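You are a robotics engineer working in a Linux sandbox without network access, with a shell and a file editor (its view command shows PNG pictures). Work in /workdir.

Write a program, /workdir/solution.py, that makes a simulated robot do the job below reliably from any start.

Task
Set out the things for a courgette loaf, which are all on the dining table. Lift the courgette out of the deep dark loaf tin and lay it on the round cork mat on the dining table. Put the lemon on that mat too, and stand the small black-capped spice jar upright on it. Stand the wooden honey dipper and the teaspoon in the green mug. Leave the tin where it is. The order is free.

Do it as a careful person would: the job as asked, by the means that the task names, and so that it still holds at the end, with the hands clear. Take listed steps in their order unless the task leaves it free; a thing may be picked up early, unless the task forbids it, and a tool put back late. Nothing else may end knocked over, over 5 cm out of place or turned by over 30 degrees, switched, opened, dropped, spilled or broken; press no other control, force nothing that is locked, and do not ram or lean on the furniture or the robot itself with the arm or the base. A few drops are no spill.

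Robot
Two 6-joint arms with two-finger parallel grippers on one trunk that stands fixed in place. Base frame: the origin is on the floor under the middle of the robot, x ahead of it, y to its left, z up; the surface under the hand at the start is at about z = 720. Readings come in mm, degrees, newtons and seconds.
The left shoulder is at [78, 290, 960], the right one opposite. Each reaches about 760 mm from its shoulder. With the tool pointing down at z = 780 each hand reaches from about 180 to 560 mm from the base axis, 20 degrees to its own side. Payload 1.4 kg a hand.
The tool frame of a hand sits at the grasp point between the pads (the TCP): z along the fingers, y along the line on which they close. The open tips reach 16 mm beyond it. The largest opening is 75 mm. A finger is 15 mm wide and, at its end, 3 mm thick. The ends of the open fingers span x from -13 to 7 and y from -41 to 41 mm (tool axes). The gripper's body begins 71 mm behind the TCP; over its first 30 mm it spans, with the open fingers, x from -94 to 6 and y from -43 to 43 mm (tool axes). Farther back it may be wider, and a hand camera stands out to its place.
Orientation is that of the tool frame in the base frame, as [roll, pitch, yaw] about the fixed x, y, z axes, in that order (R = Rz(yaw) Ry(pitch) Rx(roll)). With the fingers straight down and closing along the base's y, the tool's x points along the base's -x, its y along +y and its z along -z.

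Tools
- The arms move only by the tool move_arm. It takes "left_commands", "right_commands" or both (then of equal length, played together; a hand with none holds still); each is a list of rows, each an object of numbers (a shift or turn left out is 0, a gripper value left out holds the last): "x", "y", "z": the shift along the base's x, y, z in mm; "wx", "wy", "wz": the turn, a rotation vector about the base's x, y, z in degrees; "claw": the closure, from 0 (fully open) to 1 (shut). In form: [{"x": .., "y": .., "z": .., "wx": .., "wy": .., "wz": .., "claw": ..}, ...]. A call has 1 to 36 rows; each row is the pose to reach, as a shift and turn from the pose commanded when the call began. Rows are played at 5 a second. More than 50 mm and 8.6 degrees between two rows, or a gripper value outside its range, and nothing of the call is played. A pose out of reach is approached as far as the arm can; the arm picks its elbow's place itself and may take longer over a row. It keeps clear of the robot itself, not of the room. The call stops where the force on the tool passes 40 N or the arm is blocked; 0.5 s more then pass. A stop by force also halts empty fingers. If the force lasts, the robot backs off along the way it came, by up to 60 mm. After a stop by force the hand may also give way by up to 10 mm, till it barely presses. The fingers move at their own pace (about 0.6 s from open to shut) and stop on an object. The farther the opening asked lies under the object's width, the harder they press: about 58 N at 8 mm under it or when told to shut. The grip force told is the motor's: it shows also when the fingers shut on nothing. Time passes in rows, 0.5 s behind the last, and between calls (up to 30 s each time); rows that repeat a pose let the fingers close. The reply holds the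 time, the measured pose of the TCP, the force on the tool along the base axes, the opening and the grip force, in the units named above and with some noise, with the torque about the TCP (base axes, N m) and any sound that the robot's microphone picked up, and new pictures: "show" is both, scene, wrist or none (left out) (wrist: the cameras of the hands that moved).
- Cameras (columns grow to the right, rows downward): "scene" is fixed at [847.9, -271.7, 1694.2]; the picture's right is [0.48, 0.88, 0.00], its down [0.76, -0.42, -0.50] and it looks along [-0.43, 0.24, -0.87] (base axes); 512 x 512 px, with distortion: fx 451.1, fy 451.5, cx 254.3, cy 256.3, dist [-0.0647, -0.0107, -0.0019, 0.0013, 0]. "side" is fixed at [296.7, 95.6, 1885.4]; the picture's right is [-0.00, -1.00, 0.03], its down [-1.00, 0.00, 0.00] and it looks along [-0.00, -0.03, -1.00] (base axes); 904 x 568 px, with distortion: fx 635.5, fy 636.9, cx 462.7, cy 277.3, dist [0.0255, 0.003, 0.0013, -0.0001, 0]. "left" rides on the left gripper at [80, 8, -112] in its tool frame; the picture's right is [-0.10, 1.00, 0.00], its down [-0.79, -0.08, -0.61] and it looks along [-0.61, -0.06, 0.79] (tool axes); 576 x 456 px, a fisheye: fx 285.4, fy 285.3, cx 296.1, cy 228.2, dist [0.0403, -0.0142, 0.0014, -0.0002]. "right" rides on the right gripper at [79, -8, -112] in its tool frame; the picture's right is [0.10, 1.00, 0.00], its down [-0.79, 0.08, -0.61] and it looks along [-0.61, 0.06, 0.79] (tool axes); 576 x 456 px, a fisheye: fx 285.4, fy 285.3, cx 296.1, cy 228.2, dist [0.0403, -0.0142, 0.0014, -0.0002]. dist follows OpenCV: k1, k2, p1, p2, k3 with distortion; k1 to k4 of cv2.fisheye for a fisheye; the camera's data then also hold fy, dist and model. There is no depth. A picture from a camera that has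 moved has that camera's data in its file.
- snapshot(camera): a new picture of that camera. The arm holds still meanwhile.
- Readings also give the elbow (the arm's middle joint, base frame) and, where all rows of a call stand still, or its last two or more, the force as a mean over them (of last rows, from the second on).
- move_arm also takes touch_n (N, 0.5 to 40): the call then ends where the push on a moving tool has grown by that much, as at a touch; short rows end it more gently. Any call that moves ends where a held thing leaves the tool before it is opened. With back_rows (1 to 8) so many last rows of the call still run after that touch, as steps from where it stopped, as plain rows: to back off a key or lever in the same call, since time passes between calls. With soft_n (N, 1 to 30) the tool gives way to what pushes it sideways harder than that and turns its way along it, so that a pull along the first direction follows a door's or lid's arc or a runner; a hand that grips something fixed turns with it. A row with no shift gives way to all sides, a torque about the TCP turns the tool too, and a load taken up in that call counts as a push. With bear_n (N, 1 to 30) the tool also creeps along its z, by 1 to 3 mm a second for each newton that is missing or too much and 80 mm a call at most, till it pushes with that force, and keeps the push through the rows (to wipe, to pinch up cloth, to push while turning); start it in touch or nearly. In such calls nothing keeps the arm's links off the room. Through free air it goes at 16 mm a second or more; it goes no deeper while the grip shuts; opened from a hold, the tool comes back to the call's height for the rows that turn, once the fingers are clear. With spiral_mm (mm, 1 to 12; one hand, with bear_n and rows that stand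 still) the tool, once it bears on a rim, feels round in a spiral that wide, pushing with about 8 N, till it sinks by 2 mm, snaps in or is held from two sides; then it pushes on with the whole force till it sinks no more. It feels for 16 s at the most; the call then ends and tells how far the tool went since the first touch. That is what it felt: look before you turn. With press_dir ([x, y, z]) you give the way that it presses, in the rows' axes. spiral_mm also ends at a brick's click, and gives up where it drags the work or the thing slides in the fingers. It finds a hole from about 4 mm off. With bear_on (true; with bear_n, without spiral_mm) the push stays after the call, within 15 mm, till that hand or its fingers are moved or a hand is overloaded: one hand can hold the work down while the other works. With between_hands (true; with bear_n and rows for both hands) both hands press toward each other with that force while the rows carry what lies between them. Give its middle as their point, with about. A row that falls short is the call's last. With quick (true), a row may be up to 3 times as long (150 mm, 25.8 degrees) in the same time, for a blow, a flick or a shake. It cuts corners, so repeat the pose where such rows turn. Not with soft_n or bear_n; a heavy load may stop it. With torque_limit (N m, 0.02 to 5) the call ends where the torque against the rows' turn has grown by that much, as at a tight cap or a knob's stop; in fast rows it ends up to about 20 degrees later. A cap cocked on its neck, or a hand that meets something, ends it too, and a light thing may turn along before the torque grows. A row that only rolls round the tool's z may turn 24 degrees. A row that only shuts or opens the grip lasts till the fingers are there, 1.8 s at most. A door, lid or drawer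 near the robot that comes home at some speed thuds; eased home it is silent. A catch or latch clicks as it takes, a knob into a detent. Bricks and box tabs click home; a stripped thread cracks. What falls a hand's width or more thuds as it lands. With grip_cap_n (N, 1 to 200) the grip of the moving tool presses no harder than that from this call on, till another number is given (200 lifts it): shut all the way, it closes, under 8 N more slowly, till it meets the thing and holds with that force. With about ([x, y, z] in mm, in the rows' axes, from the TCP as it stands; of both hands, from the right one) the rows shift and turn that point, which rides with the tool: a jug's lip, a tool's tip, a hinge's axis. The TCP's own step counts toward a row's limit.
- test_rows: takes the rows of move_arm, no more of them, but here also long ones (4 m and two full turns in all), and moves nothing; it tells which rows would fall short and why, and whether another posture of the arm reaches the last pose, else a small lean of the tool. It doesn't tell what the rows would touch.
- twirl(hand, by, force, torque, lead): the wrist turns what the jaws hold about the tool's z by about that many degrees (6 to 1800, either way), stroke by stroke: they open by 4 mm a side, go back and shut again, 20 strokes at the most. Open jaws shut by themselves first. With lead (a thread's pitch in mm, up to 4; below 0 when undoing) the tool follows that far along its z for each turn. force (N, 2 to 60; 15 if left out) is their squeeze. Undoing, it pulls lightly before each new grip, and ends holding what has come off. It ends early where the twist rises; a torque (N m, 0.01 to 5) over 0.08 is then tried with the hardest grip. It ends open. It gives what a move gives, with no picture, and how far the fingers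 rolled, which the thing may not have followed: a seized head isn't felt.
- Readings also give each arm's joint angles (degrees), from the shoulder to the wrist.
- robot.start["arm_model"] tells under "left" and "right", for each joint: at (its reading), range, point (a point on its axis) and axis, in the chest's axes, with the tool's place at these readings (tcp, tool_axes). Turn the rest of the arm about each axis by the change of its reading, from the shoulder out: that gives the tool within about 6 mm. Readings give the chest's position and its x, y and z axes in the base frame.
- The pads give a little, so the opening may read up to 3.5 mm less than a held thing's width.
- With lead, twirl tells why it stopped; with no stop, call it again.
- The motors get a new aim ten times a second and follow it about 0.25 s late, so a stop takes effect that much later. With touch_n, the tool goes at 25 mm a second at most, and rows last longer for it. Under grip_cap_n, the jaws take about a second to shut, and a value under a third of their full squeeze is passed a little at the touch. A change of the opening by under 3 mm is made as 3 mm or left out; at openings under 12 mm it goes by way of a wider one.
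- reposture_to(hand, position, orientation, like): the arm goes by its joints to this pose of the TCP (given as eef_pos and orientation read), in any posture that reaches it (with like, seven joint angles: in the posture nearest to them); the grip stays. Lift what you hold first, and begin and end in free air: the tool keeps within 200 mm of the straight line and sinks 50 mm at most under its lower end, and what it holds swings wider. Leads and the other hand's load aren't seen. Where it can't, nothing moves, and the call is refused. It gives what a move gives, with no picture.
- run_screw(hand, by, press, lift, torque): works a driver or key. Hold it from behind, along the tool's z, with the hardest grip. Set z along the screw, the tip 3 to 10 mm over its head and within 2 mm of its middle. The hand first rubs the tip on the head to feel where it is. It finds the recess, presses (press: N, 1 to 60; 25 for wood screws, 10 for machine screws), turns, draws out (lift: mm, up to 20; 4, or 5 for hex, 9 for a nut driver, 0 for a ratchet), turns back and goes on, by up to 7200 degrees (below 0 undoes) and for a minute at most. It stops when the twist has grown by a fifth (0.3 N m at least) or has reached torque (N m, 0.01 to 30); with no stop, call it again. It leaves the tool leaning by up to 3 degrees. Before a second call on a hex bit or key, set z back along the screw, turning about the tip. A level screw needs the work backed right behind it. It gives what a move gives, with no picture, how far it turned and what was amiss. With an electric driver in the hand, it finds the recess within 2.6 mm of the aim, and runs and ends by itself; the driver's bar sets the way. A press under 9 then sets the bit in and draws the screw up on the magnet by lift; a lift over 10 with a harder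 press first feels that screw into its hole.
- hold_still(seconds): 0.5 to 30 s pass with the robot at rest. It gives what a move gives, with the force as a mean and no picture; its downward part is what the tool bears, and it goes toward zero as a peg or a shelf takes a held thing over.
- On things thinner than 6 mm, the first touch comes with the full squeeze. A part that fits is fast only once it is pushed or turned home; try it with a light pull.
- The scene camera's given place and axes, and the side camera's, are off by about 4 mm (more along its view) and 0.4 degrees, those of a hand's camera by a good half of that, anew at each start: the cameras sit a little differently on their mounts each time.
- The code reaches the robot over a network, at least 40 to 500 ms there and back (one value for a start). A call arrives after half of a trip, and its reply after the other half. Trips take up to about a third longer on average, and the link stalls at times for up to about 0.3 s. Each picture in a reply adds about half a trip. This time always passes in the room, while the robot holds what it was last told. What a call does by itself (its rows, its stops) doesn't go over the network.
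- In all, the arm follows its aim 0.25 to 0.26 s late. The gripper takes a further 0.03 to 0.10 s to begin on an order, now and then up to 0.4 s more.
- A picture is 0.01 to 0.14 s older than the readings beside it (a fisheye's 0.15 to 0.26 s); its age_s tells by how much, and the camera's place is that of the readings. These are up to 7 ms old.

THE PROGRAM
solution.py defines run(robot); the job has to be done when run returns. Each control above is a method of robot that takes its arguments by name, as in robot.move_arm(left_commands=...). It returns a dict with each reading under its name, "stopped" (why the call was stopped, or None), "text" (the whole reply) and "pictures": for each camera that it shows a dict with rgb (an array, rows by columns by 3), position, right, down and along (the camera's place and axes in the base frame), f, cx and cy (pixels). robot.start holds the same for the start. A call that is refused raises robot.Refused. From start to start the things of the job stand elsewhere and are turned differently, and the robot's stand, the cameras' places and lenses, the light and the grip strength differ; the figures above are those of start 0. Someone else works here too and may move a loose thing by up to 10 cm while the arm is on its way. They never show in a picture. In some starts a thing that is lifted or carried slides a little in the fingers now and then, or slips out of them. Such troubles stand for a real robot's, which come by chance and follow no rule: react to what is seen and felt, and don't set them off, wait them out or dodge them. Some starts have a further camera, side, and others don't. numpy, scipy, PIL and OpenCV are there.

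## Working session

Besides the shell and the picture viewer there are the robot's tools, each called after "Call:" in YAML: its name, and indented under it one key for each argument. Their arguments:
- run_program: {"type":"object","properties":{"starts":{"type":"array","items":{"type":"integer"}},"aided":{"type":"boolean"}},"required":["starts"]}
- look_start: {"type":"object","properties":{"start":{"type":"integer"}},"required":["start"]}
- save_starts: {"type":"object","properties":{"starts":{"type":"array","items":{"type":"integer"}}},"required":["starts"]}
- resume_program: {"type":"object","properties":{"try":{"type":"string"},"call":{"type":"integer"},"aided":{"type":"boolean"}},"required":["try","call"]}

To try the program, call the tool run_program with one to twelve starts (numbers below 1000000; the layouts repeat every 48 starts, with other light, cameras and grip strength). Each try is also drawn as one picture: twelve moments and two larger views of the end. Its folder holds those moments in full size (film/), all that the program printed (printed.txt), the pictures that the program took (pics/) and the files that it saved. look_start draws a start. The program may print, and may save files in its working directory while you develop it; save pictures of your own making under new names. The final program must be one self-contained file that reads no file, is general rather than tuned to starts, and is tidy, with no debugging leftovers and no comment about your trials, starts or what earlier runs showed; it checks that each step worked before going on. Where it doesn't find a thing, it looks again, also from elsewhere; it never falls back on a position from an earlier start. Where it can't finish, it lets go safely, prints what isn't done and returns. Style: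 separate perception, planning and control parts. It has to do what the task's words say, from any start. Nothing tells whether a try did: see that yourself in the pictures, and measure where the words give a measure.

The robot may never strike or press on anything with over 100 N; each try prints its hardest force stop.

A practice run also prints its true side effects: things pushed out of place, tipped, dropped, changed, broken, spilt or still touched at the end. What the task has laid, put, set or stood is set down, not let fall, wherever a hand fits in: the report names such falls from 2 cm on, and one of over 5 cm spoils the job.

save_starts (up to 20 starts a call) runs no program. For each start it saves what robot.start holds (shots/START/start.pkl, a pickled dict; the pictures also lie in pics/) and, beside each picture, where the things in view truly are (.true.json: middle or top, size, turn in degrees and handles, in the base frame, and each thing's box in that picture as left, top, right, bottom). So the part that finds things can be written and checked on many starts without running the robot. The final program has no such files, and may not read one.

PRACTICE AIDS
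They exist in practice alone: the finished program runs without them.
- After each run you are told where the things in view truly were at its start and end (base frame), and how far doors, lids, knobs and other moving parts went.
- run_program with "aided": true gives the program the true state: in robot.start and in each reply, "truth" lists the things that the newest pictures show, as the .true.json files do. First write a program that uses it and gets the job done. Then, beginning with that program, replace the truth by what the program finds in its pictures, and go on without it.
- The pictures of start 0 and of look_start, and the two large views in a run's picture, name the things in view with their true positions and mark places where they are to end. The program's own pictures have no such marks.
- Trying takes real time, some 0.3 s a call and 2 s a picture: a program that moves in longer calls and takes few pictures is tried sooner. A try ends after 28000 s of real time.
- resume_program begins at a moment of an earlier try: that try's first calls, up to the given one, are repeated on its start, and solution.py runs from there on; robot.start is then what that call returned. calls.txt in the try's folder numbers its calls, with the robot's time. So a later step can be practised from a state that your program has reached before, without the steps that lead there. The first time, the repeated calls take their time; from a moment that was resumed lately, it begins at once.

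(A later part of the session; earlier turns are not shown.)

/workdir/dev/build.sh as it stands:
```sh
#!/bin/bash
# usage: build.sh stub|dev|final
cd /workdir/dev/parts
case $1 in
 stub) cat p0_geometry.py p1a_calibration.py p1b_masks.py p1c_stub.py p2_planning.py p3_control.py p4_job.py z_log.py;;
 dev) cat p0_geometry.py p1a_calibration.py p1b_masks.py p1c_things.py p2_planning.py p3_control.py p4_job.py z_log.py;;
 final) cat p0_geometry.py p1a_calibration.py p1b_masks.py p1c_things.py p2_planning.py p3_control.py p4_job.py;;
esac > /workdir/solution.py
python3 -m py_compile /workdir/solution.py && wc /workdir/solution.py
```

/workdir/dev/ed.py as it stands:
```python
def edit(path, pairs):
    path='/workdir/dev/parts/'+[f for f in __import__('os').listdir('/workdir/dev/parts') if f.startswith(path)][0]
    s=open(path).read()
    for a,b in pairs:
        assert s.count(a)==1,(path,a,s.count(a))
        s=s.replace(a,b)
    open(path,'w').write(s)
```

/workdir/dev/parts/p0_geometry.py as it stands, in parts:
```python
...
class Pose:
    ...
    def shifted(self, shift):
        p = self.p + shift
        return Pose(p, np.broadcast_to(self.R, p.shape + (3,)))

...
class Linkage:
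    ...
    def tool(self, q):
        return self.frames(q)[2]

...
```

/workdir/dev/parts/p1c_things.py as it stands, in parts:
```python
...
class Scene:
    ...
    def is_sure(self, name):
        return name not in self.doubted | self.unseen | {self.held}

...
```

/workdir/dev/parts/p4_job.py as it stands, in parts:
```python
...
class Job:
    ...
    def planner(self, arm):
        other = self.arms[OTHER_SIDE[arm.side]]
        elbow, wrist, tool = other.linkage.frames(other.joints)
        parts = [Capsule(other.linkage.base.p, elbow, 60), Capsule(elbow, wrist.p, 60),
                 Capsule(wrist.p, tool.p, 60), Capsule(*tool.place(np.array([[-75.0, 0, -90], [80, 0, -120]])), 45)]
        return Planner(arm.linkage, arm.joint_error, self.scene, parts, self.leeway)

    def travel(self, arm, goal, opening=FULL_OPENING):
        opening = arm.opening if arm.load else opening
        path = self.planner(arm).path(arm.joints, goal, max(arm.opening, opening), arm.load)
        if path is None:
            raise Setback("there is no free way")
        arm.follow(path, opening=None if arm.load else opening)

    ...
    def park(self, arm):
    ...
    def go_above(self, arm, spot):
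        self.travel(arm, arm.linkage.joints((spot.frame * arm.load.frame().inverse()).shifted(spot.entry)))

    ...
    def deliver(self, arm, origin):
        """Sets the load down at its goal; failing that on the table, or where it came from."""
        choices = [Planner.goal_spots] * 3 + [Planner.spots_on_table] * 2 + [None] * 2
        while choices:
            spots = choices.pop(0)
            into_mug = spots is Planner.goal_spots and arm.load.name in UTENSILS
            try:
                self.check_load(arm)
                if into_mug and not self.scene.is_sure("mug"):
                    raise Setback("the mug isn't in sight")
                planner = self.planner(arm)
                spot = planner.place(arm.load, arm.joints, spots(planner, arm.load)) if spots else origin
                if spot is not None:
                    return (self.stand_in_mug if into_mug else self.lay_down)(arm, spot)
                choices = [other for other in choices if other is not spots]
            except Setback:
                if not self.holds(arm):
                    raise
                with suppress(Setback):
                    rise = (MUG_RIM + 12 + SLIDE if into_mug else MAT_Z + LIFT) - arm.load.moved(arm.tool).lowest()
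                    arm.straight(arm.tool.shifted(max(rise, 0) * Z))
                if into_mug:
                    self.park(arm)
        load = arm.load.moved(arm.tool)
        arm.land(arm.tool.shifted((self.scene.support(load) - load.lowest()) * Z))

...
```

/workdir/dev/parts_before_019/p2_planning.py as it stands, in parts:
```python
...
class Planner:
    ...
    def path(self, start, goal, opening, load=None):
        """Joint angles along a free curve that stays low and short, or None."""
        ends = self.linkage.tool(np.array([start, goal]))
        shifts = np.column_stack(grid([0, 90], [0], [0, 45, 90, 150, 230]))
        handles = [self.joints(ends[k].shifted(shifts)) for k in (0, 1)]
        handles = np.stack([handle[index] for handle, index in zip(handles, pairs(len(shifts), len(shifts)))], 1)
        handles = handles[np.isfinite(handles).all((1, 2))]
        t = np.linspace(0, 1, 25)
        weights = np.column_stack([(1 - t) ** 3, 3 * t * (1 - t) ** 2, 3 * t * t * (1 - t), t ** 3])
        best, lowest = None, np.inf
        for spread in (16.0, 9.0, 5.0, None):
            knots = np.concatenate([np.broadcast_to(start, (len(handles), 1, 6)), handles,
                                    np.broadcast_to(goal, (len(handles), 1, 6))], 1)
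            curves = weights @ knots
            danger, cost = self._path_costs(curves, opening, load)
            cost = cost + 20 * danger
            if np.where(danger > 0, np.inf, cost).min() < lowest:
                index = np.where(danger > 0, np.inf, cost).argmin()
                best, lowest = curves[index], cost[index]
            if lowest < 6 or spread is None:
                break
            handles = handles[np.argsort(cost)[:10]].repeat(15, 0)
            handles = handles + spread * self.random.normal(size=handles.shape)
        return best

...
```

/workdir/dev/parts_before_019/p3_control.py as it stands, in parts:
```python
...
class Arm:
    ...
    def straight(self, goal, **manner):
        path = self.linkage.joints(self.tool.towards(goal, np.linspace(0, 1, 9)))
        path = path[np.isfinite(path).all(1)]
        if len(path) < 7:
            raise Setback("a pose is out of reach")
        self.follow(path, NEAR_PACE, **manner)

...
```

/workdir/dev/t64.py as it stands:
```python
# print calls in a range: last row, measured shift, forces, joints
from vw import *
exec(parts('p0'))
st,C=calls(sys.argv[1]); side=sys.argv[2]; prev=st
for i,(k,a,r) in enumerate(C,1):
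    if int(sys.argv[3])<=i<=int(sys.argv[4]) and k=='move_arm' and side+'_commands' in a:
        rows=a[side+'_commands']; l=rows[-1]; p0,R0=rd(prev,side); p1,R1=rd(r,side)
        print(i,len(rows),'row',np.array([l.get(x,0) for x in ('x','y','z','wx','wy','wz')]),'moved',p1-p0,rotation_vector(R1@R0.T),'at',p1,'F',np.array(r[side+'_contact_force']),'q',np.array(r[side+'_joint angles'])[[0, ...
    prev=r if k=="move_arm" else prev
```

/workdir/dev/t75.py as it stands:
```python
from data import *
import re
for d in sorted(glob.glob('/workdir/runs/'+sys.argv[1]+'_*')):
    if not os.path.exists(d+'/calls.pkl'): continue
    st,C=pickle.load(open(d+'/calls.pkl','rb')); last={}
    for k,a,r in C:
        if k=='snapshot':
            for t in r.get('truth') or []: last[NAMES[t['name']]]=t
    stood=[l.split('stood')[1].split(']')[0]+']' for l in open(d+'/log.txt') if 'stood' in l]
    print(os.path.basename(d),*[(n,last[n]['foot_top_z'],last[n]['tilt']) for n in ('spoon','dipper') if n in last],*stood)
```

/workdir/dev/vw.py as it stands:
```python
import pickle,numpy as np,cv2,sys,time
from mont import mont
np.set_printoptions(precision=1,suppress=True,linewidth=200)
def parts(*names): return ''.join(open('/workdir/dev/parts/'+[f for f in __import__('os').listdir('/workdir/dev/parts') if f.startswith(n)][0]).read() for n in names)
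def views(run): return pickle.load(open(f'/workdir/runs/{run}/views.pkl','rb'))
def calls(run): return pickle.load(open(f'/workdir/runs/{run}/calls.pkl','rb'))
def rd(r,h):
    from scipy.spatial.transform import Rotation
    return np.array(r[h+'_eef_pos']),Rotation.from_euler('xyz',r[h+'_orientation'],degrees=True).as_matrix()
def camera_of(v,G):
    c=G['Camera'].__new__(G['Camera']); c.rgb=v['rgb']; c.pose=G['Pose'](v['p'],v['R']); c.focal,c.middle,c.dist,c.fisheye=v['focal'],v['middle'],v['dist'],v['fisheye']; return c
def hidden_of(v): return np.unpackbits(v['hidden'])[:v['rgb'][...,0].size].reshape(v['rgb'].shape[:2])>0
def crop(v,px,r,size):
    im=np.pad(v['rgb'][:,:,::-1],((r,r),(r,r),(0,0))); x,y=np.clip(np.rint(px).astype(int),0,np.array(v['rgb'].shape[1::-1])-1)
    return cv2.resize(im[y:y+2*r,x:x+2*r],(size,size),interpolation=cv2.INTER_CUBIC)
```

```bash
cd /workdir/dev; python3 t75.py '020'; for s in 42 43 46; do echo == $s; cut -c1-200 ../runs/020_start$s/log.txt | grep -B7 -A14 'too far'; done
```

```text
020_start40 ('spoon', [722.0, 862.0], 92) ('dipper', [718.0, 855.0], 74)  [-2.5  0.  -0.7]  [4.6 6.3 5.2]
020_start41 ('spoon', [723.0, 859.0], 70) ('dipper', [717.0, 854.0], 66)  [-5.  -2.3 -3.6]  [-4.6  0.7 -4.6]
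020_start42 ('spoon', [719.0, 847.0], 57) ('dipper', [719.0, 846.0], 127)  [-1.1  0.9  1.2]  [-3.5  5.7 -5.6]
020_start43 ('spoon', [722.0, 858.0], 68) ('dipper', [718.0, 855.0], 64)  [-0.1 -0.5 -2.2]  [ 1.6 -0.2  0.8]
020_start44 ('spoon', [719.0, 847.0], 58) ('dipper', [719.0, 861.0], 69)  [3.3 1.4 4.9]  [ 1.6  4.2 -6.2]
020_start45 ('spoon', [719.0, 850.0], 90) ('dipper', [718.0, 849.0], 105)  [-0.7 -2.5  0.6]  [ 8.6 10.8 -3. ]
020_start46 ('spoon', [720.0, 856.0], 87) ('dipper', [718.0, 859.0], 71)  [ 0.5 -3.2  3.8]  [-3.6  0.8  0. ]
020_start47 ('spoon', [720.0, 851.0], 61) ('dipper', [718.0, 855.0], 63)  [-1.4  1.1 -1. ]  [-2.5  2.7 -1.6]
== 42
c136 v47   no registration
c137 v49   look left scene lemon [-1.8 -1.8 -0.8] 8
c137 v49   load spoon [26.4 -0.  18.1] [94.7 -0.  32.2] width 2.2 z 763.4 784.9 | off [ 0.8 -3.6 -2.5] yaw 93.0 83.2 tilt 94 -0.2 [750.0, 796.0]
c137 v49   place 6912 [569.6 183.1 793.9] [-14.6 -25.3 -95.6]
c141 v51   look left scene lemon [-1.8 -2.2 -0.8] 8
c141 v51   load spoon [26.4 -0.  18.1] [94.7 -0.  32.2] width 2.2 z 843.1 978.2 | off [-2.3 -4.1 -4.4] yaw -95.0 -116.0 tilt 102 -72.8 [845.0, 985.0]
c141 v51   in hand  head moved [  2.6 -14.1 -13.9] err [-2.3 -4.1 -4.4] -> [-3.1  0.2 -0.1]
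c141 v51 SETBACK it has moved too far in the fingers
c145 v53   look left scene lemon [-1.8 -2.5 -0.8] 9
c145 v53   load spoon [27.2 -4.4 13.8] [ 97.3 -13.9  18.6] width 2.2 z 999.9 1054.1 | off [-2.6  2.6 -0.1] yaw -110.0 -112.3 tilt 97 -20.8 [987.0, 1067.0]
c145 v53   place 6912 [569.7 183.2 793.9] [-14.6 -25.3 -95.6]
c148 v55   look left scene lemon [-1.6 -3.  -0.8] 8
c148 v55   load spoon [27.2 -4.4 13.8] [ 97.3 -13.9  18.6] width 2.2 z 836.1 970.8 | off [-2.6  1.9  1.4] yaw -109.0 -116.0 tilt 95 -72.1 [834.0, 977.0]
c148 v55   in hand  head moved [0. 0. 0.] err [-2.6  1.9  1.4] -> [-2.6  1.9  1.4]
c149 v55   miss [0.2 0.4 0. ]
c152 v57   look left scene lemon [-1.6 -3.  -0.8] 8
c152 v57   load spoon [27.2 -4.4 13.8] [ 97.3 -13.9  18.6] width 2.2 z 785.1 920.4 | off [-2.9  1.8  2.8] yaw -113.0 -119.9 tilt 94 -72.9 [783.0, 925.0]
c154 v57   stood [-3.5  5.7 -5.6] [5.5, -4.9, -1.1]
c157 v57   visit left [575.  190.5 784.8]
c159 v59   in mug spoon [-37.6 -43.5 -81.8] [-1.6 -6.7 -2.3]
c159 v59   look left scene lemon [-1.6 -2.9 -0.8] 8 dipper(mug) [-12.3  -8.3  -4.6] -20
c161 v60   look scene lemon [-1.9 -3.1 -0.8] 8 dipper(mug) [-12.3  -8.2  -4.6] -20
== 43
c138 v47   miss [-0.   0.9  3.2]
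c140 v49   look left scene tin [4.1 0.8 0. ] 0 dipper(mug) [-4.  -8.4  3.7] -12
c140 v49   load spoon [27.  -0.  15.8] [98.4 -0.  17.8] width 7.7 z 762.5 783.9 | off [-4.7  2.2 10.1] yaw -94.0 -94.0 tilt 17 0.4 [730.0, 786.0]
c140 v49   place 6912 [636.  274.1 793.9] [-25.3 -14.6 -95.6]
c143 v51   look left scene tin [4.4 0.6 0. ] 0
c143 v51   load spoon [27.  -0.  15.8] [98.4 -0.  17.8] width 7.7 z 828.6 963.6 | off [-4.  -0.4 10.6] yaw -56.0 -152.3 tilt 96 -72.6 [823.0, 966.0]
c143 v51   in hand  head moved [-12.2   0.   33.1] err [-4.  -0.4 10.6] -> [-0.2 -0.4  0.4]
c143 v51 SETBACK it has moved too far in the fingers
c147 v53   look left scene
c147 v53   load spoon [23.2 -0.  26. ] [86.4 -0.  50.4] width 7.7 z 962.7 1057.0 | off [-0.4  2.   0.5] yaw -125.0 -124.8 tilt 41 -40.4 [957.0, 1061.0]
c147 v53   place 6912 [635.8 273.6 793.9] [-25.3 -14.6 -95.6]
c150 v55   look left scene tin [5.1 0.5 0. ] 0
c150 v55   load spoon [23.2 -0.  26. ] [86.4 -0.  50.4] width 7.7 z 833.4 968.6 | off [ 1.7 -0.2  0.9] yaw -149.0 -150.9 tilt 77 -72.9 [828.0, 970.0]
c150 v55   in hand  head moved [-0.1 -3.5 -0. ] err [ 1.7 -0.2  0.9] -> [1.8 0.9 0.9]
c152 v55   miss [-1.7  0.7 -0.8]
c155 v57   look left scene tin [5.3 0.5 0. ] 0
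c155 v57   load spoon [23.2 -1.1 26. ] [86.3 -3.5 50.4] width 7.7 z 786.8 921.6 | off [ 1.3  1.6 -0.2] yaw -148.0 -145.0 tilt 77 -72.2 [782.0, 924.0]
c157 v57   stood [ 1.6 -0.2  0.8] [3.3, 0.4, -0.6]
c160 v57   visit left [637.1 289.  784.8]
c162 v59   in mug spoon [-52.9 -22.3 -81.8] [ 0.1 -4.9  4.7]
c162 v59   look left scene tin [ 4.4 -0.2  0. ] 0 dipper(mug) [-7.9  8.4  0.7] 15
c164 v60   look scene tin [ 4.7 -0.2  0. ] 0 dipper(mug) [-7.9  8.4  0.7] 15
== 46
c137 v47   no registration
c138 v49   look left scene courgette [-4.4  0.1 -0.5] 0 lemon [-4.  -0.6 -0.8] 6
c138 v49   load spoon [25.7  0.  12. ] [99.9  0.   4.9] width 1.9 z 759.8 781.2 | off [-0.3  2.5 -3.1] yaw 93.0 103.8 tilt 82 0.3 [748.0, 790.0]
c138 v49   place 6912 [517.6 293.2 795.9] [ -8.7  15.  -98.5]
c141 v51   look left scene courgette [-4.3  0.2 -0.5] 0 lemon [-4.6 -0.4 -0.8] 8
c141 v51   load spoon [25.7  0.  12. ] [99.9  0.   4.9] width 1.9 z 836.8 975.5 | off [ 1.3  2.7 -4.7] yaw 104.0 119.0 tilt 103 -80.2 [836.0, 977.0]
c141 v51   in hand  head moved [ -1.7  10.4 -20.7] err [ 1.3  2.7 -4.7] -> [ 1.8 -0.4  1.4]
c141 v51 SETBACK it has moved too far in the fingers
c145 v53   look left scene courgette [-4.2  0.3 -0.5] 0 lemon [-4.6 -0.5 -0.8] 8
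c145 v53   load spoon [25.2  3.1  5.8] [ 98.2  10.5 -15.9] width 1.9 z 1020.7 1042.2 | off [0.8 3.  2.4] yaw -133.0 -129.9 tilt 88 1.1 [1006.0, 1042.0]
c145 v53   place 6912 [520.2 296.1 803.9] [-25.3  14.6 -95.6]
c148 v55   look left scene courgette [-4.2  0.3 -0.5] 0 lemon [-4.6 -0.5 -0.8] 9
c148 v55   load spoon [25.2  3.1  5.8] [ 98.2  10.5 -15.9] width 1.7 z 831.9 967.1 | off [ 1.4  0.9 -0.8] yaw 138.0 150.2 tilt 91 -72.9 [827.0, 969.0]
c148 v55   in hand  head moved [-0.4  3.5  0.1] err [ 1.4  0.9 -0.8] -> [ 1.5 -0.1 -0.9]
c150 v55   miss [ 0.1 -0.7 -1. ]
c153 v57   look left scene courgette [-4.1  0.3 -0.5] 0 lemon [-4.6 -0.5 -0.8] 9
c153 v57   load spoon [25.1  4.1  5.8] [ 97.8  13.9 -15.8] width 1.7 z 790.3 925.6 | off [ 0.9 -1.9  0.5] yaw 138.0 143.1 tilt 91 -73.0 [787.0, 927.0]
c155 v57   stood [-3.6  0.8  0. ] [1.9, 0.1, 0.7]
c158 v57   visit left [518.8 282.3 784.8]
c160 v59   in mug spoon [-24.4  52.  -81.8] [ 6.5 12.3  2.7]
c160 v59   look left scene courgette [-4.1  0.2 -0.5] 0 lemon [-4.6 -0.5 -0.8] 9 spoon(mug) [ 6.5 12.3  2.7] 30
c162 v60   look scene courgette [-4.   0.2 -0.5] 0 lemon [-4.6 -0.4 -0.8] 10 spoon(mug) [ 6.4 12.3  2.7] 30
```

```bash
cd /workdir/dev; cut -c1-200 ../runs/020_start41/log.txt | grep -A42 'spoon left grasps' | head -70
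```

```text
c125 v44 spoon left grasps 500 spots 6912 cost 8.3 hold [-36.4  -2.9  13.7] axis [99.1 -0.  13.7] open 40.7
c127 v45   look left
c130 v45   miss [ 1.1 -0.4  0.6]
c131 v46   look left tin [ 3.2 -4.4  0. ] 0 spoon [ 3.2 -3.1  0.3] -1 lemon [-3.9  0.3 -0.8] 0
c132 v46   miss [-1.3  1.6 -0.2]
c133 v47   look left tin [ 3.1 -4.4  0. ] 0 lemon [-3.9  0.3 -0.8] 0
c135 v47   gripped 0.0 45.4
c136 v47   gripped 0.0 46.2
c136 v47 SETBACK the fingers didn't get it
c140 v47   visit right [338.5 -23.2 726.7]
c142 v49   look right scene lemon [-4.2  0.5 -0.8] 0
c143 v49 spoon left grasps 500 spots 6912 cost 6.5 hold [-29.6  -0.7  11. ] axis [ 99.1  -0.  -13.1] open 57.3
c145 v49   no registration
c145 v50   look left lemon [-4.2  0.5 -0.8] 0
c147 v50   miss [ 0.8 -1.9  1.3]
c148 v51   look left lemon [-4.2  0.5 -0.8] 0
c148 v51 SETBACK it isn't where it was
c150 v51   visit left [354.2  30.4 726.7]
c152 v53   look left scene lemon [-4.4  0.7 -0.8] -1
c152 v53 spoon left grasps 500 spots 6912 cost 5.5 hold [-25.1  -3.3  13.1] axis [99.6 -0.   8.6] open 31.7
c154 v53   no registration
c154 v54   look left lemon [-4.4  0.7 -0.8] -1
c155 v54   miss [ 1.1 -0.9  0.9]
c156 v54   no registration
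c156 v55   look left lemon [-4.4  0.7 -0.8] -1
c157 v55   miss [-0.8 -0.7 -0.6]
c158 v55   no registration
c158 v56   look left lemon [-4.4  0.7 -0.8] -1
c160 v56   gripped 6.2 45.3
c162 v56   miss [-0.5 -0.9  0.3]
c163 v56   no registration
c164 v58   look left scene lemon [-4.6  0.9 -0.8] -1
c164 v58   load spoon [22.2  0.   9. ] [99.6 -0.   8.6] width 6.2 z 766.2 787.6 | off [0.3 3.5 1.7] yaw -102.0 -100.4 tilt 8 0.5 [761.0, 779.0]
c164 v58   place 6912 [729.7  56.5 805.9] [-15.    8.7 -98.5]
c167 v60   look left scene lemon [-4.7  0.7 -0.8] -1
c167 v60   load spoon [22.2  0.   9. ] [99.6 -0.   8.6] width 6.5 z 832.9 971.5 | off [-0.3 -1.   1.5] yaw 141.0 150.3 tilt 81 -79.8 [831.0, 972.0]
c167 v60   in hand  head moved [-0.3  0.   3.3] err [-0.3 -1.   1.5] -> [-0.2 -1.   0.6]
c169 v60   miss [-0.6 -2.1  0.7]
c172 v62   look left scene lemon [-4.7  1.1 -0.8] -1
c172 v62   load spoon [22.1  0.   9.9] [99.3 -0.  12.1] width 6.5 z 788.0 927.3 | off [-0.8 -0.9  1.2] yaw 141.0 151.2 tilt 81 -81.8 [787.0, 928.0]
c174 v62   stood [-4.6  0.7 -4.6] [-0.1, -1.0, -0.4]
c177 v62   visit left [732.7  42.  784.8]
c179 v64   in mug spoon [-57.    7.2 -81.8] [3.1 6.5 5.7]
c179 v64   look left scene lemon [-4.8  0.9 -0.8] -1
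c181 v65   look scene lemon [-4.7  1.  -0.8] -1
```

```bash
cd /workdir/dev; python3 - <<'E'
from ed import edit
edit('p4',[
('''        path = self.planner(arm).path(arm.joints, goal, max(arm.opening, opening), arm.load)
        if path is None:''','''        path = self.planner(arm).path(arm.joints, goal, max(arm.opening, opening), arm.load)
        if path is None:'''),
('''                    arm.straight(arm.tool.shifted(max(rise, 0) * Z))
                if into_mug:
                    self.park(arm)
''','''                    arm.straight(arm.tool.shifted(max(rise, 0) * Z))
                    if into_mug and not self.scene.is_sure("mug"):
                        self.go_above(arm, origin)
'''),
])
edit('p2',[
('''        """Joint angles along a free curve that stays low and short, or None."""
''','''        """Joint angles along a free curve that stays low and short, or None."""
        if np.isnan(goal).any():
            return None
'''),
])
E
grep -n "def deliver" -A32 parts/p4_job.py
```

```text
245:    def deliver(self, arm, origin):
246-        """Sets the load down at its goal; failing that on the table, or where it came from."""
247-        choices = [Planner.goal_spots] * 3 + [Planner.spots_on_table] * 2 + [None] * 2
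248-        while choices:
249-            spots = choices.pop(0)
250-            into_mug = spots is Planner.goal_spots and arm.load.name in UTENSILS
251-            try:
252-                self.check_load(arm)
253-                if into_mug and not self.scene.is_sure("mug"):
254-                    raise Setback("the mug isn't in sight")
255-                planner = self.planner(arm)
256-                spot = planner.place(arm.load, arm.joints, spots(planner, arm.load)) if spots else origin
257-                if spot is not None:
258-                    return (self.stand_in_mug if into_mug else self.lay_down)(arm, spot)
259-                choices = [other for other in choices if other is not spots]
260-            except Setback:
261-                if not self.holds(arm):
262-                    raise
263-                with suppress(Setback):
264-                    rise = (MUG_RIM + 12 + SLIDE if into_mug else MAT_Z + LIFT) - arm.load.moved(arm.tool).lowest()
265-                    arm.straight(arm.tool.shifted(max(rise, 0) * Z))
266-                    if into_mug and not self.scene.is_sure("mug"):
267-                        self.go_above(arm, origin)
268-        load = arm.load.moved(arm.tool)
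269-        arm.land(arm.tool.shifted((self.scene.support(load) - load.lowest()) * Z))
270-
271-    def let_go(self, arm, name):
272-        if arm.load:
273-            self.scene.release(arm.load.moved(arm.tool))
274-            arm.load, self.calibration.load[arm.side] = None, 0.0
275-        with suppress(Setback):
276-            if arm.gripping:
277-                arm.open(max(release_opening(name), arm.opening + 6))
```

```bash
cd /workdir/dev; ./build.sh dev
```

```text
  2464  14129 123192 /workdir/solution.py
```

Call:
run_program:
  starts: [48,49,50,52,53,56,57,58,59,61]
  aided: true

```text
start 48: the program ran to its end; ended at 458 s after 244 calls; force stops 0; side effects: none; picture: runs/021_start48/film.png
truly, at the start (base frame, mm): courgette middle [320.0, 110.0, 747.0], turned -90.0 degrees; round place mat middle [460.0, -230.0, 723.0], turned -90.0 degrees; lemon middle [192.0, 9.0, 748.0], turned 132.0 degrees; jar of cinnamon middle [483.0, -5.0, 762.0], turned -145.0 degrees; honey dipper middle [389.0, 338.0, 732.0], turned -171.0 degrees; stoneware mug middle [491.0, 182.0, 764.0], turned -64.0 degrees; teaspoon middle [200.0, 100.0, 727.0], turned 0.0 degrees; loaf tin middle [320.0, 110.0, 755.0], turned -90.0 degrees
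truly, at the end (base frame, mm): courgette middle [463.0, -301.0, 749.0], turned -180.0 degrees; round place mat middle [460.0, -230.0, 723.0], turned -90.0 degrees; lemon middle [415.0, -157.0, 754.0], turned 92.0 degrees; jar of cinnamon middle [532.0, -157.0, 768.0], turned -134.0 degrees; honey dipper middle [485.0, 184.0, 785.0], turned 124.0 degrees; stoneware mug middle [491.0, 182.0, 764.0], turned -64.0 degrees; teaspoon middle [474.0, 191.0, 783.0], turned 39.0 degrees
c80 v25 SETBACK it isn't where it was
c174 v55 SETBACK a move was stopped: stopped in row 7 (left hand): the held thing left the tool; the commanded pose is now the measured one
c174 v55 SETBACK it slipped from the fingers
calls 244 views 81 cpu 91

start 49: the program ran to its end; ended at 285 s after 154 calls; force stops 0; side effects: none; picture: runs/021_start49/film.png
truly, at the start (base frame, mm): courgette middle [420.0, 60.0, 747.0], turned -90.0 degrees; round place mat middle [560.0, -280.0, 723.0], turned -90.0 degrees; lemon middle [247.0, -62.0, 748.0], turned 176.0 degrees; jar of cinnamon middle [619.0, -17.0, 762.0], turned 71.0 degrees; honey dipper middle [585.0, 236.0, 732.0], turned 50.0 degrees; stoneware mug middle [659.0, 105.0, 764.0], turned 12.0 degrees; teaspoon middle [319.0, 78.0, 727.0], turned -83.0 degrees; loaf tin middle [420.0, 60.0, 755.0], turned -90.0 degrees
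truly, at the end (base frame, mm): courgette middle [558.0, -349.0, 749.0], turned -166.0 degrees; round place mat middle [560.0, -280.0, 723.0], turned -90.0 degrees; lemon middle [487.0, -236.0, 754.0], turned 97.0 degrees; jar of cinnamon middle [614.0, -206.0, 768.0], turned 70.0 degrees; honey dipper middle [653.0, 96.0, 787.0], turned 112.0 degrees; stoneware mug middle [659.0, 106.0, 764.0], turned 13.0 degrees; teaspoon middle [646.0, 112.0, 783.0], turned -125.0 degrees
calls 154 views 57 cpu 51

start 50: the program ran to its end; ended at 281 s after 154 calls; force stops 0; side effects: none; picture: runs/021_start50/film.png
truly, at the start (base frame, mm): courgette middle [370.0, 60.0, 747.0], turned -90.0 degrees; round place mat middle [510.0, -280.0, 723.0], turned -90.0 degrees; lemon middle [238.0, 22.0, 748.0], turned -178.0 degrees; jar of cinnamon middle [593.0, -45.0, 762.0], turned 170.0 degrees; honey dipper middle [509.0, 370.0, 732.0], turned -91.0 degrees; stoneware mug middle [611.0, 194.0, 764.0], turned 7.0 degrees; teaspoon middle [265.0, 155.0, 727.0], turned 89.0 degrees; loaf tin middle [370.0, 60.0, 755.0], turned -90.0 degrees
truly, at the end (base frame, mm): courgette middle [507.0, -351.0, 749.0], turned -180.0 degrees; round place mat middle [510.0, -280.0, 723.0], turned -90.0 degrees; lemon middle [439.0, -237.0, 754.0], turned 123.0 degrees; jar of cinnamon middle [558.0, -208.0, 768.0], turned 122.0 degrees; honey dipper middle [605.0, 183.0, 787.0], turned 115.0 degrees; stoneware mug middle [611.0, 194.0, 764.0], turned 7.0 degrees; teaspoon middle [603.0, 198.0, 783.0], turned -151.0 degrees
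calls 154 views 57 cpu 52

start 52: the program ran to its end; ended at 284 s after 153 calls; force stops 0; side effects: none; picture: runs/021_start52/film.png
truly, at the start (base frame, mm): courgette middle [420.0, 60.0, 747.0], turned -90.0 degrees; round place mat middle [560.0, -280.0, 723.0], turned -90.0 degrees; lemon middle [308.0, -224.0, 748.0], turned 31.0 degrees; jar of cinnamon middle [639.0, -31.0, 762.0], turned -31.0 degrees; honey dipper middle [432.0, 275.0, 732.0], turned 79.0 degrees; stoneware mug middle [635.0, 184.0, 764.0], turned 74.0 degrees; teaspoon middle [262.0, 80.0, 727.0], turned 94.0 degrees; loaf tin middle [420.0, 60.0, 755.0], turned -90.0 degrees
truly, at the end (base frame, mm): courgette middle [562.0, -351.0, 749.0], turned -164.0 degrees; round place mat middle [560.0, -280.0, 723.0], turned -90.0 degrees; lemon middle [484.0, -232.0, 754.0], turned 33.0 degrees; jar of cinnamon middle [635.0, -206.0, 768.0], turned -40.0 degrees; honey dipper middle [649.0, 156.0, 792.0], turned 135.0 degrees; stoneware mug middle [635.0, 184.0, 764.0], turned 74.0 degrees; teaspoon middle [639.0, 175.0, 783.0], turned -160.0 degrees
calls 153 views 57 cpu 48

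start 53: the program ran to its end; ended at 294 s after 165 calls; force stops 0; side effects: none; picture: runs/021_start53/film.png
truly, at the start (base frame, mm): courgette middle [470.0, 10.0, 747.0], turned -90.0 degrees; round place mat middle [610.0, -330.0, 723.0], turned -90.0 degrees; lemon middle [315.0, -217.0, 748.0], turned 104.0 degrees; jar of cinnamon middle [586.0, -83.0, 762.0], turned -49.0 degrees; honey dipper middle [474.0, 268.0, 732.0], turned 88.0 degrees; stoneware mug middle [646.0, 95.0, 764.0], turned 5.0 degrees; teaspoon middle [305.0, -50.0, 727.0], turned 100.0 degrees; loaf tin middle [470.0, 10.0, 755.0], turned -90.0 degrees
truly, at the end (base frame, mm): courgette middle [587.0, -376.0, 749.0], turned -180.0 degrees; round place mat middle [610.0, -330.0, 723.0], turned -90.0 degrees; lemon middle [538.0, -266.0, 754.0], turned 77.0 degrees; jar of cinnamon middle [639.0, -258.0, 768.0], turned -72.0 degrees; honey dipper middle [634.0, 86.0, 786.0], turned 102.0 degrees; stoneware mug middle [646.0, 95.0, 764.0], turned 5.0 degrees; teaspoon middle [634.0, 80.0, 793.0], turned 151.0 degrees
c145 v51 SETBACK it has moved too far in the fingers
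calls 165 views 61 cpu 51

start 56: the program ran to its end; ended at 345 s after 173 calls; force stops 0; side effects: none; picture: runs/021_start56/film.png
truly, at the start (base frame, mm): courgette middle [420.0, 160.0, 747.0], turned -90.0 degrees; round place mat middle [560.0, -180.0, 723.0], turned -90.0 degrees; lemon middle [264.0, 23.0, 748.0], turned 97.0 degrees; jar of cinnamon middle [551.0, 43.0, 762.0], turned -103.0 degrees; honey dipper middle [561.0, 368.0, 732.0], turned 16.0 degrees; stoneware mug middle [647.0, 239.0, 764.0], turned -147.0 degrees; teaspoon middle [312.0, 170.0, 727.0], turned 85.0 degrees; loaf tin middle [420.0, 160.0, 755.0], turned -90.0 degrees
truly, at the end (base frame, mm): courgette middle [565.0, -250.0, 749.0], turned -165.0 degrees; round place mat middle [560.0, -180.0, 723.0], turned -90.0 degrees; lemon middle [486.0, -134.0, 754.0], turned 62.0 degrees; jar of cinnamon middle [609.0, -131.0, 768.0], turned -111.0 degrees; honey dipper middle [660.0, 235.0, 787.0], turned 29.0 degrees; stoneware mug middle [647.0, 239.0, 764.0], turned -147.0 degrees; teaspoon middle [675.0, 243.0, 783.0], turned 173.0 degrees
c137 v46 SETBACK it isn't where it was
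c165 v57 SETBACK a move was stopped: stopped in row 7 (left hand): the held thing left the tool; the commanded pose is now the measured one
calls 173 views 61 cpu 54

start 57: the program ran to its end; ended at 379 s after 186 calls; force stops 0; side effects: none; picture: runs/021_start57/film.png
truly, at the start (base frame, mm): courgette middle [370.0, 160.0, 747.0], turned -90.0 degrees; round place mat middle [510.0, -180.0, 723.0], turned -90.0 degrees; lemon middle [208.0, -3.0, 748.0], turned -50.0 degrees; jar of cinnamon middle [488.0, 46.0, 762.0], turned 78.0 degrees; honey dipper middle [412.0, 414.0, 732.0], turned 31.0 degrees; stoneware mug middle [564.0, 322.0, 764.0], turned 79.0 degrees; teaspoon middle [238.0, 156.0, 727.0], turned -94.0 degrees; loaf tin middle [370.0, 160.0, 755.0], turned -90.0 degrees
truly, at the end (base frame, mm): courgette middle [513.0, -250.0, 749.0], turned -165.0 degrees; round place mat middle [510.0, -180.0, 723.0], turned -90.0 degrees; lemon middle [440.0, -104.0, 754.0], turned -90.0 degrees; jar of cinnamon middle [558.0, -109.0, 768.0], turned 55.0 degrees; honey dipper middle [577.0, 309.0, 783.0], turned 156.0 degrees; stoneware mug middle [564.0, 322.0, 764.0], turned 79.0 degrees; teaspoon middle [586.0, 295.0, 793.0], turned 174.0 degrees
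c136 v47 SETBACK the fingers didn't get it
c151 v52 SETBACK a move was stopped: stopped in row 6 (left hand): the held thing left the tool; the commanded pose is now the measured one
c151 v52 SETBACK it slipped from the fingers
calls 186 views 67 cpu 60

start 58: the program ran to its end; ended at 833 s after 433 calls; force stops 1, the hardest at 40 N; side effects: none; picture: runs/021_start58/film.png
truly, at the start (base frame, mm): courgette middle [370.0, 60.0, 747.0], turned -90.0 degrees; round place mat middle [510.0, -280.0, 723.0], turned -90.0 degrees; lemon middle [241.0, -97.0, 748.0], turned -120.0 degrees; jar of cinnamon middle [522.0, -61.0, 762.0], turned 180.0 degrees; honey dipper middle [369.0, 287.0, 732.0], turned 56.0 degrees; stoneware mug middle [604.0, 142.0, 764.0], turned 75.0 degrees; teaspoon middle [212.0, 58.0, 727.0], turned -72.0 degrees; loaf tin middle [370.0, 60.0, 755.0], turned -90.0 degrees
truly, at the end (base frame, mm): courgette middle [510.0, -351.0, 749.0], turned -180.0 degrees; round place mat middle [510.0, -280.0, 723.0], turned -90.0 degrees; lemon middle [440.0, -229.0, 754.0], turned -164.0 degrees; jar of cinnamon middle [563.0, -206.0, 768.0], turned 178.0 degrees; honey dipper middle [590.0, 107.0, 792.0], turned 72.0 degrees; stoneware mug middle [604.0, 142.0, 764.0], turned 75.0 degrees; teaspoon middle [612.0, 110.0, 787.0], turned 96.0 degrees
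c71 v25 SETBACK it isn't where it was
c159 v56 SETBACK a move was stopped: stopped in row 2 (left hand): the force on the tool passed its limit at 40 N (the readings are from after the stop); the co
Not done: spoon
calls 433 views 213 cpu 189

start 59: the program ran to its end; ended at 279 s after 154 calls; force stops 0; side effects: none; picture: runs/021_start59/film.png
truly, at the start (base frame, mm): courgette middle [420.0, 110.0, 747.0], turned -90.0 degrees; round place mat middle [560.0, -230.0, 723.0], turned -90.0 degrees; lemon middle [314.0, -184.0, 748.0], turned -2.0 degrees; jar of cinnamon middle [564.0, 58.0, 762.0], turned -159.0 degrees; honey dipper middle [460.0, 372.0, 732.0], turned -4.0 degrees; stoneware mug middle [650.0, 188.0, 764.0], turned 0.0 degrees; teaspoon middle [290.0, 77.0, 727.0], turned 60.0 degrees; loaf tin middle [420.0, 110.0, 755.0], turned -90.0 degrees
truly, at the end (base frame, mm): courgette middle [563.0, -303.0, 749.0], turned -164.0 degrees; round place mat middle [560.0, -230.0, 723.0], turned -90.0 degrees; lemon middle [484.0, -182.0, 754.0], turned -43.0 degrees; jar of cinnamon middle [611.0, -157.0, 768.0], turned -161.0 degrees; honey dipper middle [628.0, 175.0, 786.0], turned 118.0 degrees; stoneware mug middle [650.0, 188.0, 764.0], turned 0.0 degrees; teaspoon middle [648.0, 169.0, 790.0], turned 101.0 degrees
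calls 154 views 57 cpu 50

start 61: the program ran to its end; ended at 286 s after 161 calls; force stops 0; side effects: none; picture: runs/021_start61/film.png
truly, at the start (base frame, mm): courgette middle [420.0, 60.0, 747.0], turned -90.0 degrees; round place mat middle [560.0, -280.0, 723.0], turned -90.0 degrees; lemon middle [319.0, -162.0, 748.0], turned -130.0 degrees; jar of cinnamon middle [639.0, -52.0, 762.0], turned -23.0 degrees; honey dipper middle [544.0, 318.0, 732.0], turned 83.0 degrees; stoneware mug middle [687.0, 127.0, 764.0], turned 163.0 degrees; teaspoon middle [291.0, 23.0, 727.0], turned -69.0 degrees; loaf tin middle [420.0, 60.0, 755.0], turned -90.0 degrees
truly, at the end (base frame, mm): courgette middle [564.0, -353.0, 749.0], turned -165.0 degrees; round place mat middle [560.0, -280.0, 723.0], turned -90.0 degrees; lemon middle [489.0, -229.0, 754.0], turned -134.0 degrees; jar of cinnamon middle [614.0, -207.0, 768.0], turned -24.0 degrees; honey dipper middle [714.0, 108.0, 783.0], turned 89.0 degrees; stoneware mug middle [687.0, 127.0, 764.0], turned 163.0 degrees; teaspoon middle [717.0, 123.0, 783.0], turned -155.0 degrees
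c140 v51 SETBACK it has moved too far in the fingers
calls 161 views 61 cpu 52
```

```bash
cd /workdir/dev; python3 t75.py '021'; cut -c1-220 ../runs/021_start58/log.txt | grep -A48 'spoon left grasps' | head -60; python3 t64.py 021_start58 left 148 165
```

```text
021_start48 ('spoon', [721.0, 844.0], 55) ('dipper', [719.0, 851.0], 98)  [ 0.3  1.8 -3. ]  [-0.6 -0.2 -0.6]
021_start49 ('spoon', [719.0, 846.0], 57) ('dipper', [718.0, 855.0], 63)  [-3.1 -0.1  1.1]  [-2.8  9.6 -7.4]
021_start50 ('spoon', [720.0, 846.0], 56) ('dipper', [718.0, 857.0], 71)  [-1.2 -3.2  2.2]  [-2.6  1.5 -5.7]
021_start52 ('spoon', [719.0, 847.0], 57) ('dipper', [721.0, 864.0], 74)  [-0.6  0.4  1. ]  [1.8 7.  4.7]
021_start53 ('spoon', [722.0, 863.0], 76) ('dipper', [718.0, 854.0], 64)  [3.1 2.8 4.1]  [-1.7  1.2 -1.6]
021_start56 ('spoon', [721.0, 846.0], 57) ('dipper', [718.0, 855.0], 62)  [2.  1.9 2.2]
021_start57 ('spoon', [722.0, 864.0], 77) ('dipper', [718.0, 849.0], 120)  [-3.6 -1.1  3.2]  [11.9 -8.2 17.9]
021_start58 ('spoon', [719.0, 855.0], 85) ('dipper', [721.0, 863.0], 72)  [ 0.7 -0.9  0.7]  [13.3 -0.7 -1.8]
021_start59 ('spoon', [722.0, 858.0], 68) ('dipper', [720.0, 853.0], 59)  [-4.1  0.9 -2.6]  [-0.1 -2.  -0.5]
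021_start61 ('spoon', [719.0, 847.0], 57) ('dipper', [717.0, 850.0], 117)  [ 0.6 -1.2  2.6]  [-3.6  3.1 -4. ]
c130 v47 spoon left grasps 500 spots 6912 cost 11.3 hold [-32.1   4.   12.4] axis [-94.5  -0.   32.7] open 24.3
c133 v48   look left spoon [0.8 4.  0.3] 2 lemon [-4.3 -1.1 -0.8] 4
c134 v48   miss [2.2 0.  1.2]
c135 v48   no registration
c135 v49   look left spoon [0.2 4.2 0.3] 2 lemon [-4.3 -1.1 -0.8] 4
c138 v49   miss [ 1.4 -1.3  0.8]
c139 v49   no registration
c139 v50   look left spoon [-0.2  4.5  0.3] 2 lemon [-4.3 -1.1 -0.8] 4
c141 v50   gripped 2.3 8.4
c142 v50   gripped 1.9 29.4
c143 v50   miss [-2.1 -2.6  4.7]
c144 v50   no registration
c145 v52   look left scene lemon [-4.9 -1.2 -0.8] 5
c145 v52   load spoon [-27.5   0.   20.8] [-94.5  -0.   32.7] width 1.9 z 760.8 782.3 | off [ 2.   3.7 -3.6] yaw -67.0 -78.3 tilt 73 -0.1 [749.0, 789.0]
c145 v52   place 6912 [610.9 114.7 801.9] [  0.   37.5 -92.7]
c149 v54   look left scene lemon [-5.  -1.4 -0.8] 6
c149 v54   load spoon [-27.5   0.   20.8] [-94.5  -0.   32.7] width 1.9 z 808.2 939.1 | off [ 0.5  3.9 -3. ] yaw 115.0 98.5 tilt 102 -67.2 [808.0, 943.0]
c149 v54   in hand  head moved [ 2.8 12.8 -7.7] err [ 0.5  3.9 -3. ] -> [-3.   0.9 -0.2]
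c151 v54   miss [ 0.3  0.7 -2.7]
c154 v56   look left scene lemon [-5.3 -1.5 -0.8] 6
c154 v56   load spoon [-24.    3.   17.9] [-95.6  13.9  25.8] width 1.9 z 784.3 911.5 | off [-2.4  2.4 -0.3] yaw 111.0 109.7 tilt 99 -63.3 [777.0, 914.0]
c156 v56   stood [13.3 -0.7 -1.8] [-11.5, -1.4, 1.6]
c159 v56   says stops so far: 1, the hardest at 40 N
c159 v56   says stopped in row 2 (left hand): the force on the tool passed its limit at 40 N (the readings are from after the stop); the commanded pose is now the measured one
c159 v56 SETBACK a move was stopped: stopped in row 2 (left hand): the force on the tool passed its limit at 40 N (the readings are from after the stop); the commanded pose is now the measured one
c160 v56   says stops so far: 1, the hardest at 40 N
c160 v56   visit left [604.2 112.  784.8]
c161 v56   no registration
c162 v58   look left scene doubted ['mug', 'orange', 'spoon'] unseen ['spoon'] lemon [-5.5 -1.8 -0.8] 7 dipper(mug) [ 8.6 -6.8  5.4] 8
c163 v58   says stops so far: 1, the hardest at 40 N
c164 v59   look scene doubted ['mug', 'spoon'] unseen ['spoon'] lemon [-5.8 -2.  -0.8] 7 dipper(mug) [ 8.6 -6.8  5.4] 8
c165 v59   says stops so far: 1, the hardest at 40 N
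c165 v59   visit left [604.2 112.  784.8]
c167 v61   look left scene doubted ['mug', 'spoon'] unseen ['spoon'] lemon [-6.  -2.  -0.8] 7 dipper(mug) [ 8.6 -6.7  5.4] 8
c168 v61   says stops so far: 1, the hardest at 40 N
c168 v61   visit left [540. 260. 720.]
c170 v63   look left scene doubted ['mug', 'spoon'] unseen ['spoon'] lemon [-6.2 -2.3 -0.8] 7 dipper(mug) [ 8.7 -6.7  5.4] 8
c171 v63   says stops so far: 1, the hardest at 40 N
c171 v63   visit left [400.  60. 720.]
c173 v65   look left scene doubted ['mug', 'spoon'] unseen ['spoon'] lemon [-6.8 -2.5 -0.8] 6 dipper(mug) [ 8.6 -6.8  5.4] 8
c174 v65   says stops so far: 1, the hardest at 40 N
c174 v65   visit left [270. 200. 720.]
c176 v67   look left scene doubted ['mug', 'spoon'] unseen ['spoon'] lemon [-6.7 -2.2 -0.8] 6 dipper(mug) [ 8.7 -6.4  5.4] 8
c177 v67   says stops so far: 1, the hardest at 40 N
c178 v67   says stops so far: 1, the hardest at 40 N
c178 v67   visit right [ 500. -160.  720.]
c180 v69   look right scene doubted ['mug', 'spoon'] unseen ['spoon'] dipper(mug) [ 8.7 -6.5  5.4] 8
c181 v69   says stops so far: 1, the hardest at 40 N
c182 v69   says stops so far: 1, the hardest at 40 N
150 8 row [14.  -5.6  9.3 -0.5 -2.1 -0.2] moved [12.5 -5.6 13.7] [-0.4 -2.2 -0.1] at [605.9  92.6 936.1] F [-9.8  0.5 -2.5] q [  5.4  66.   35.8  62.3  39.9 102.6] w 1.9 29.5 {}
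151 4 row [-0.2  1.  14.7 -0.1 -2.2 -0.3] moved [ 0.2 -0.5 13.6] [-0.3 -1.8 -0.4] at [606.1  92.1 949.7] F [-11.    0.   -1.5] q [  5.4  65.1  35.   62.7  39.7 102. ] w 1.9 29.0 {}
152 9 row [  5.   11.9 -70.    0.7   2.2   0.7] moved [  4.8   8.4 -57.4] [0.3 1.  0.3] at [610.9 100.5 892.3] F [-0.9  0.4  1.2] q [  4.5  69.1  39.6  55.9  39.7 100.9] w 1.9 28.9 {}
155 8 row [ 12.   10.6 -52.6   0.9  -1.4   0.6] moved [ 12.5  11.2 -52.3] [ 0.5 -1.8  0.8] at [623.4 111.7 840. ] F [-3.1 -1.   0.8] q [  3.4  75.7  38.3  49.5  40.2 100.1] w 1.9 29.0 {}
156 1 row [ 0.8 -0.6  3.  -0.4 -0.6 -0. ] moved [ 2.4 -0.3  5.2] [-0.  -0.8 -0.1] at [625.8 111.4 845.2] F [-11.5  -1.4   1.6] q [  3.4  75.7  37.3  49.8  40.2 100. ] w 1.9 28.8 {}
157 2 row [0 0 0 0 0 0] moved [ 0.9  0.2 -0.9] [-0.  -0.1  0.1] at [626.7 111.6 844.3] F [1.9 0.1 0.5] q [  3.4  76.   36.9  49.7  40.2 100.1] w 25.8 0.0 {}
158 11 row [-2.7 52.5 43.3  0.2 -0.5  0.1] moved [-7.2 53.3 39.2] [0.7 0.4 0.4] at [619.5 164.9 883.5] F [-14.7  -3.8  -0.4] q [-2.1 73.2 32.7 63.2 39.6 92.2] w 25.8 0.1 {}
159 6 row [-32.9  -1.9  55.4  20.1 -13.4  -7.1] moved [-10.   -1.1 -20.2] [ 0.3  4.  -0.4] at [609.5 163.8 863.3] F [12.9  2.1 -2.3] q [-2.1 75.2 32.6 65.8 40.  91.5] w 69.1 0.0 {}
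160 6 row [-24.4  -1.5  68.4  19.2 -16.4  -7.5] moved [-22.5  -0.6  73. ] [ 18.2 -16.4  -7.6] at [587.  163.2 936.3] F [13.1  1.2  1.7] q [ 1.  53.3 49.9 60.8 56.9 80.9] w 75.0 0.0 {}
163 17 row [-415.7  341.4   99.7   44.     7.1  -12. ] moved [-409.8  342.7  106.4] [ 44.    5.1 -13. ] at [ 177.2  505.9 1042.7] F [4.2 4.5 4.9] q [-60.4  -5.1  94.2  81.4  89.7  -0.9] w 75.0 0.1 {}
165 19 row [ 367.7 -438.6 -130.6    6.4  -17.3  -39.2] moved [ 362.6 -441.7 -125.7] [  6.3 -17.3 -39.3] at [539.8  64.2 917. ] F [-11.1   7.4  -2.4] q [ 27.6  48.1  52.1  56.8 104.9  44.8] w 75.0 0.1 {}
```

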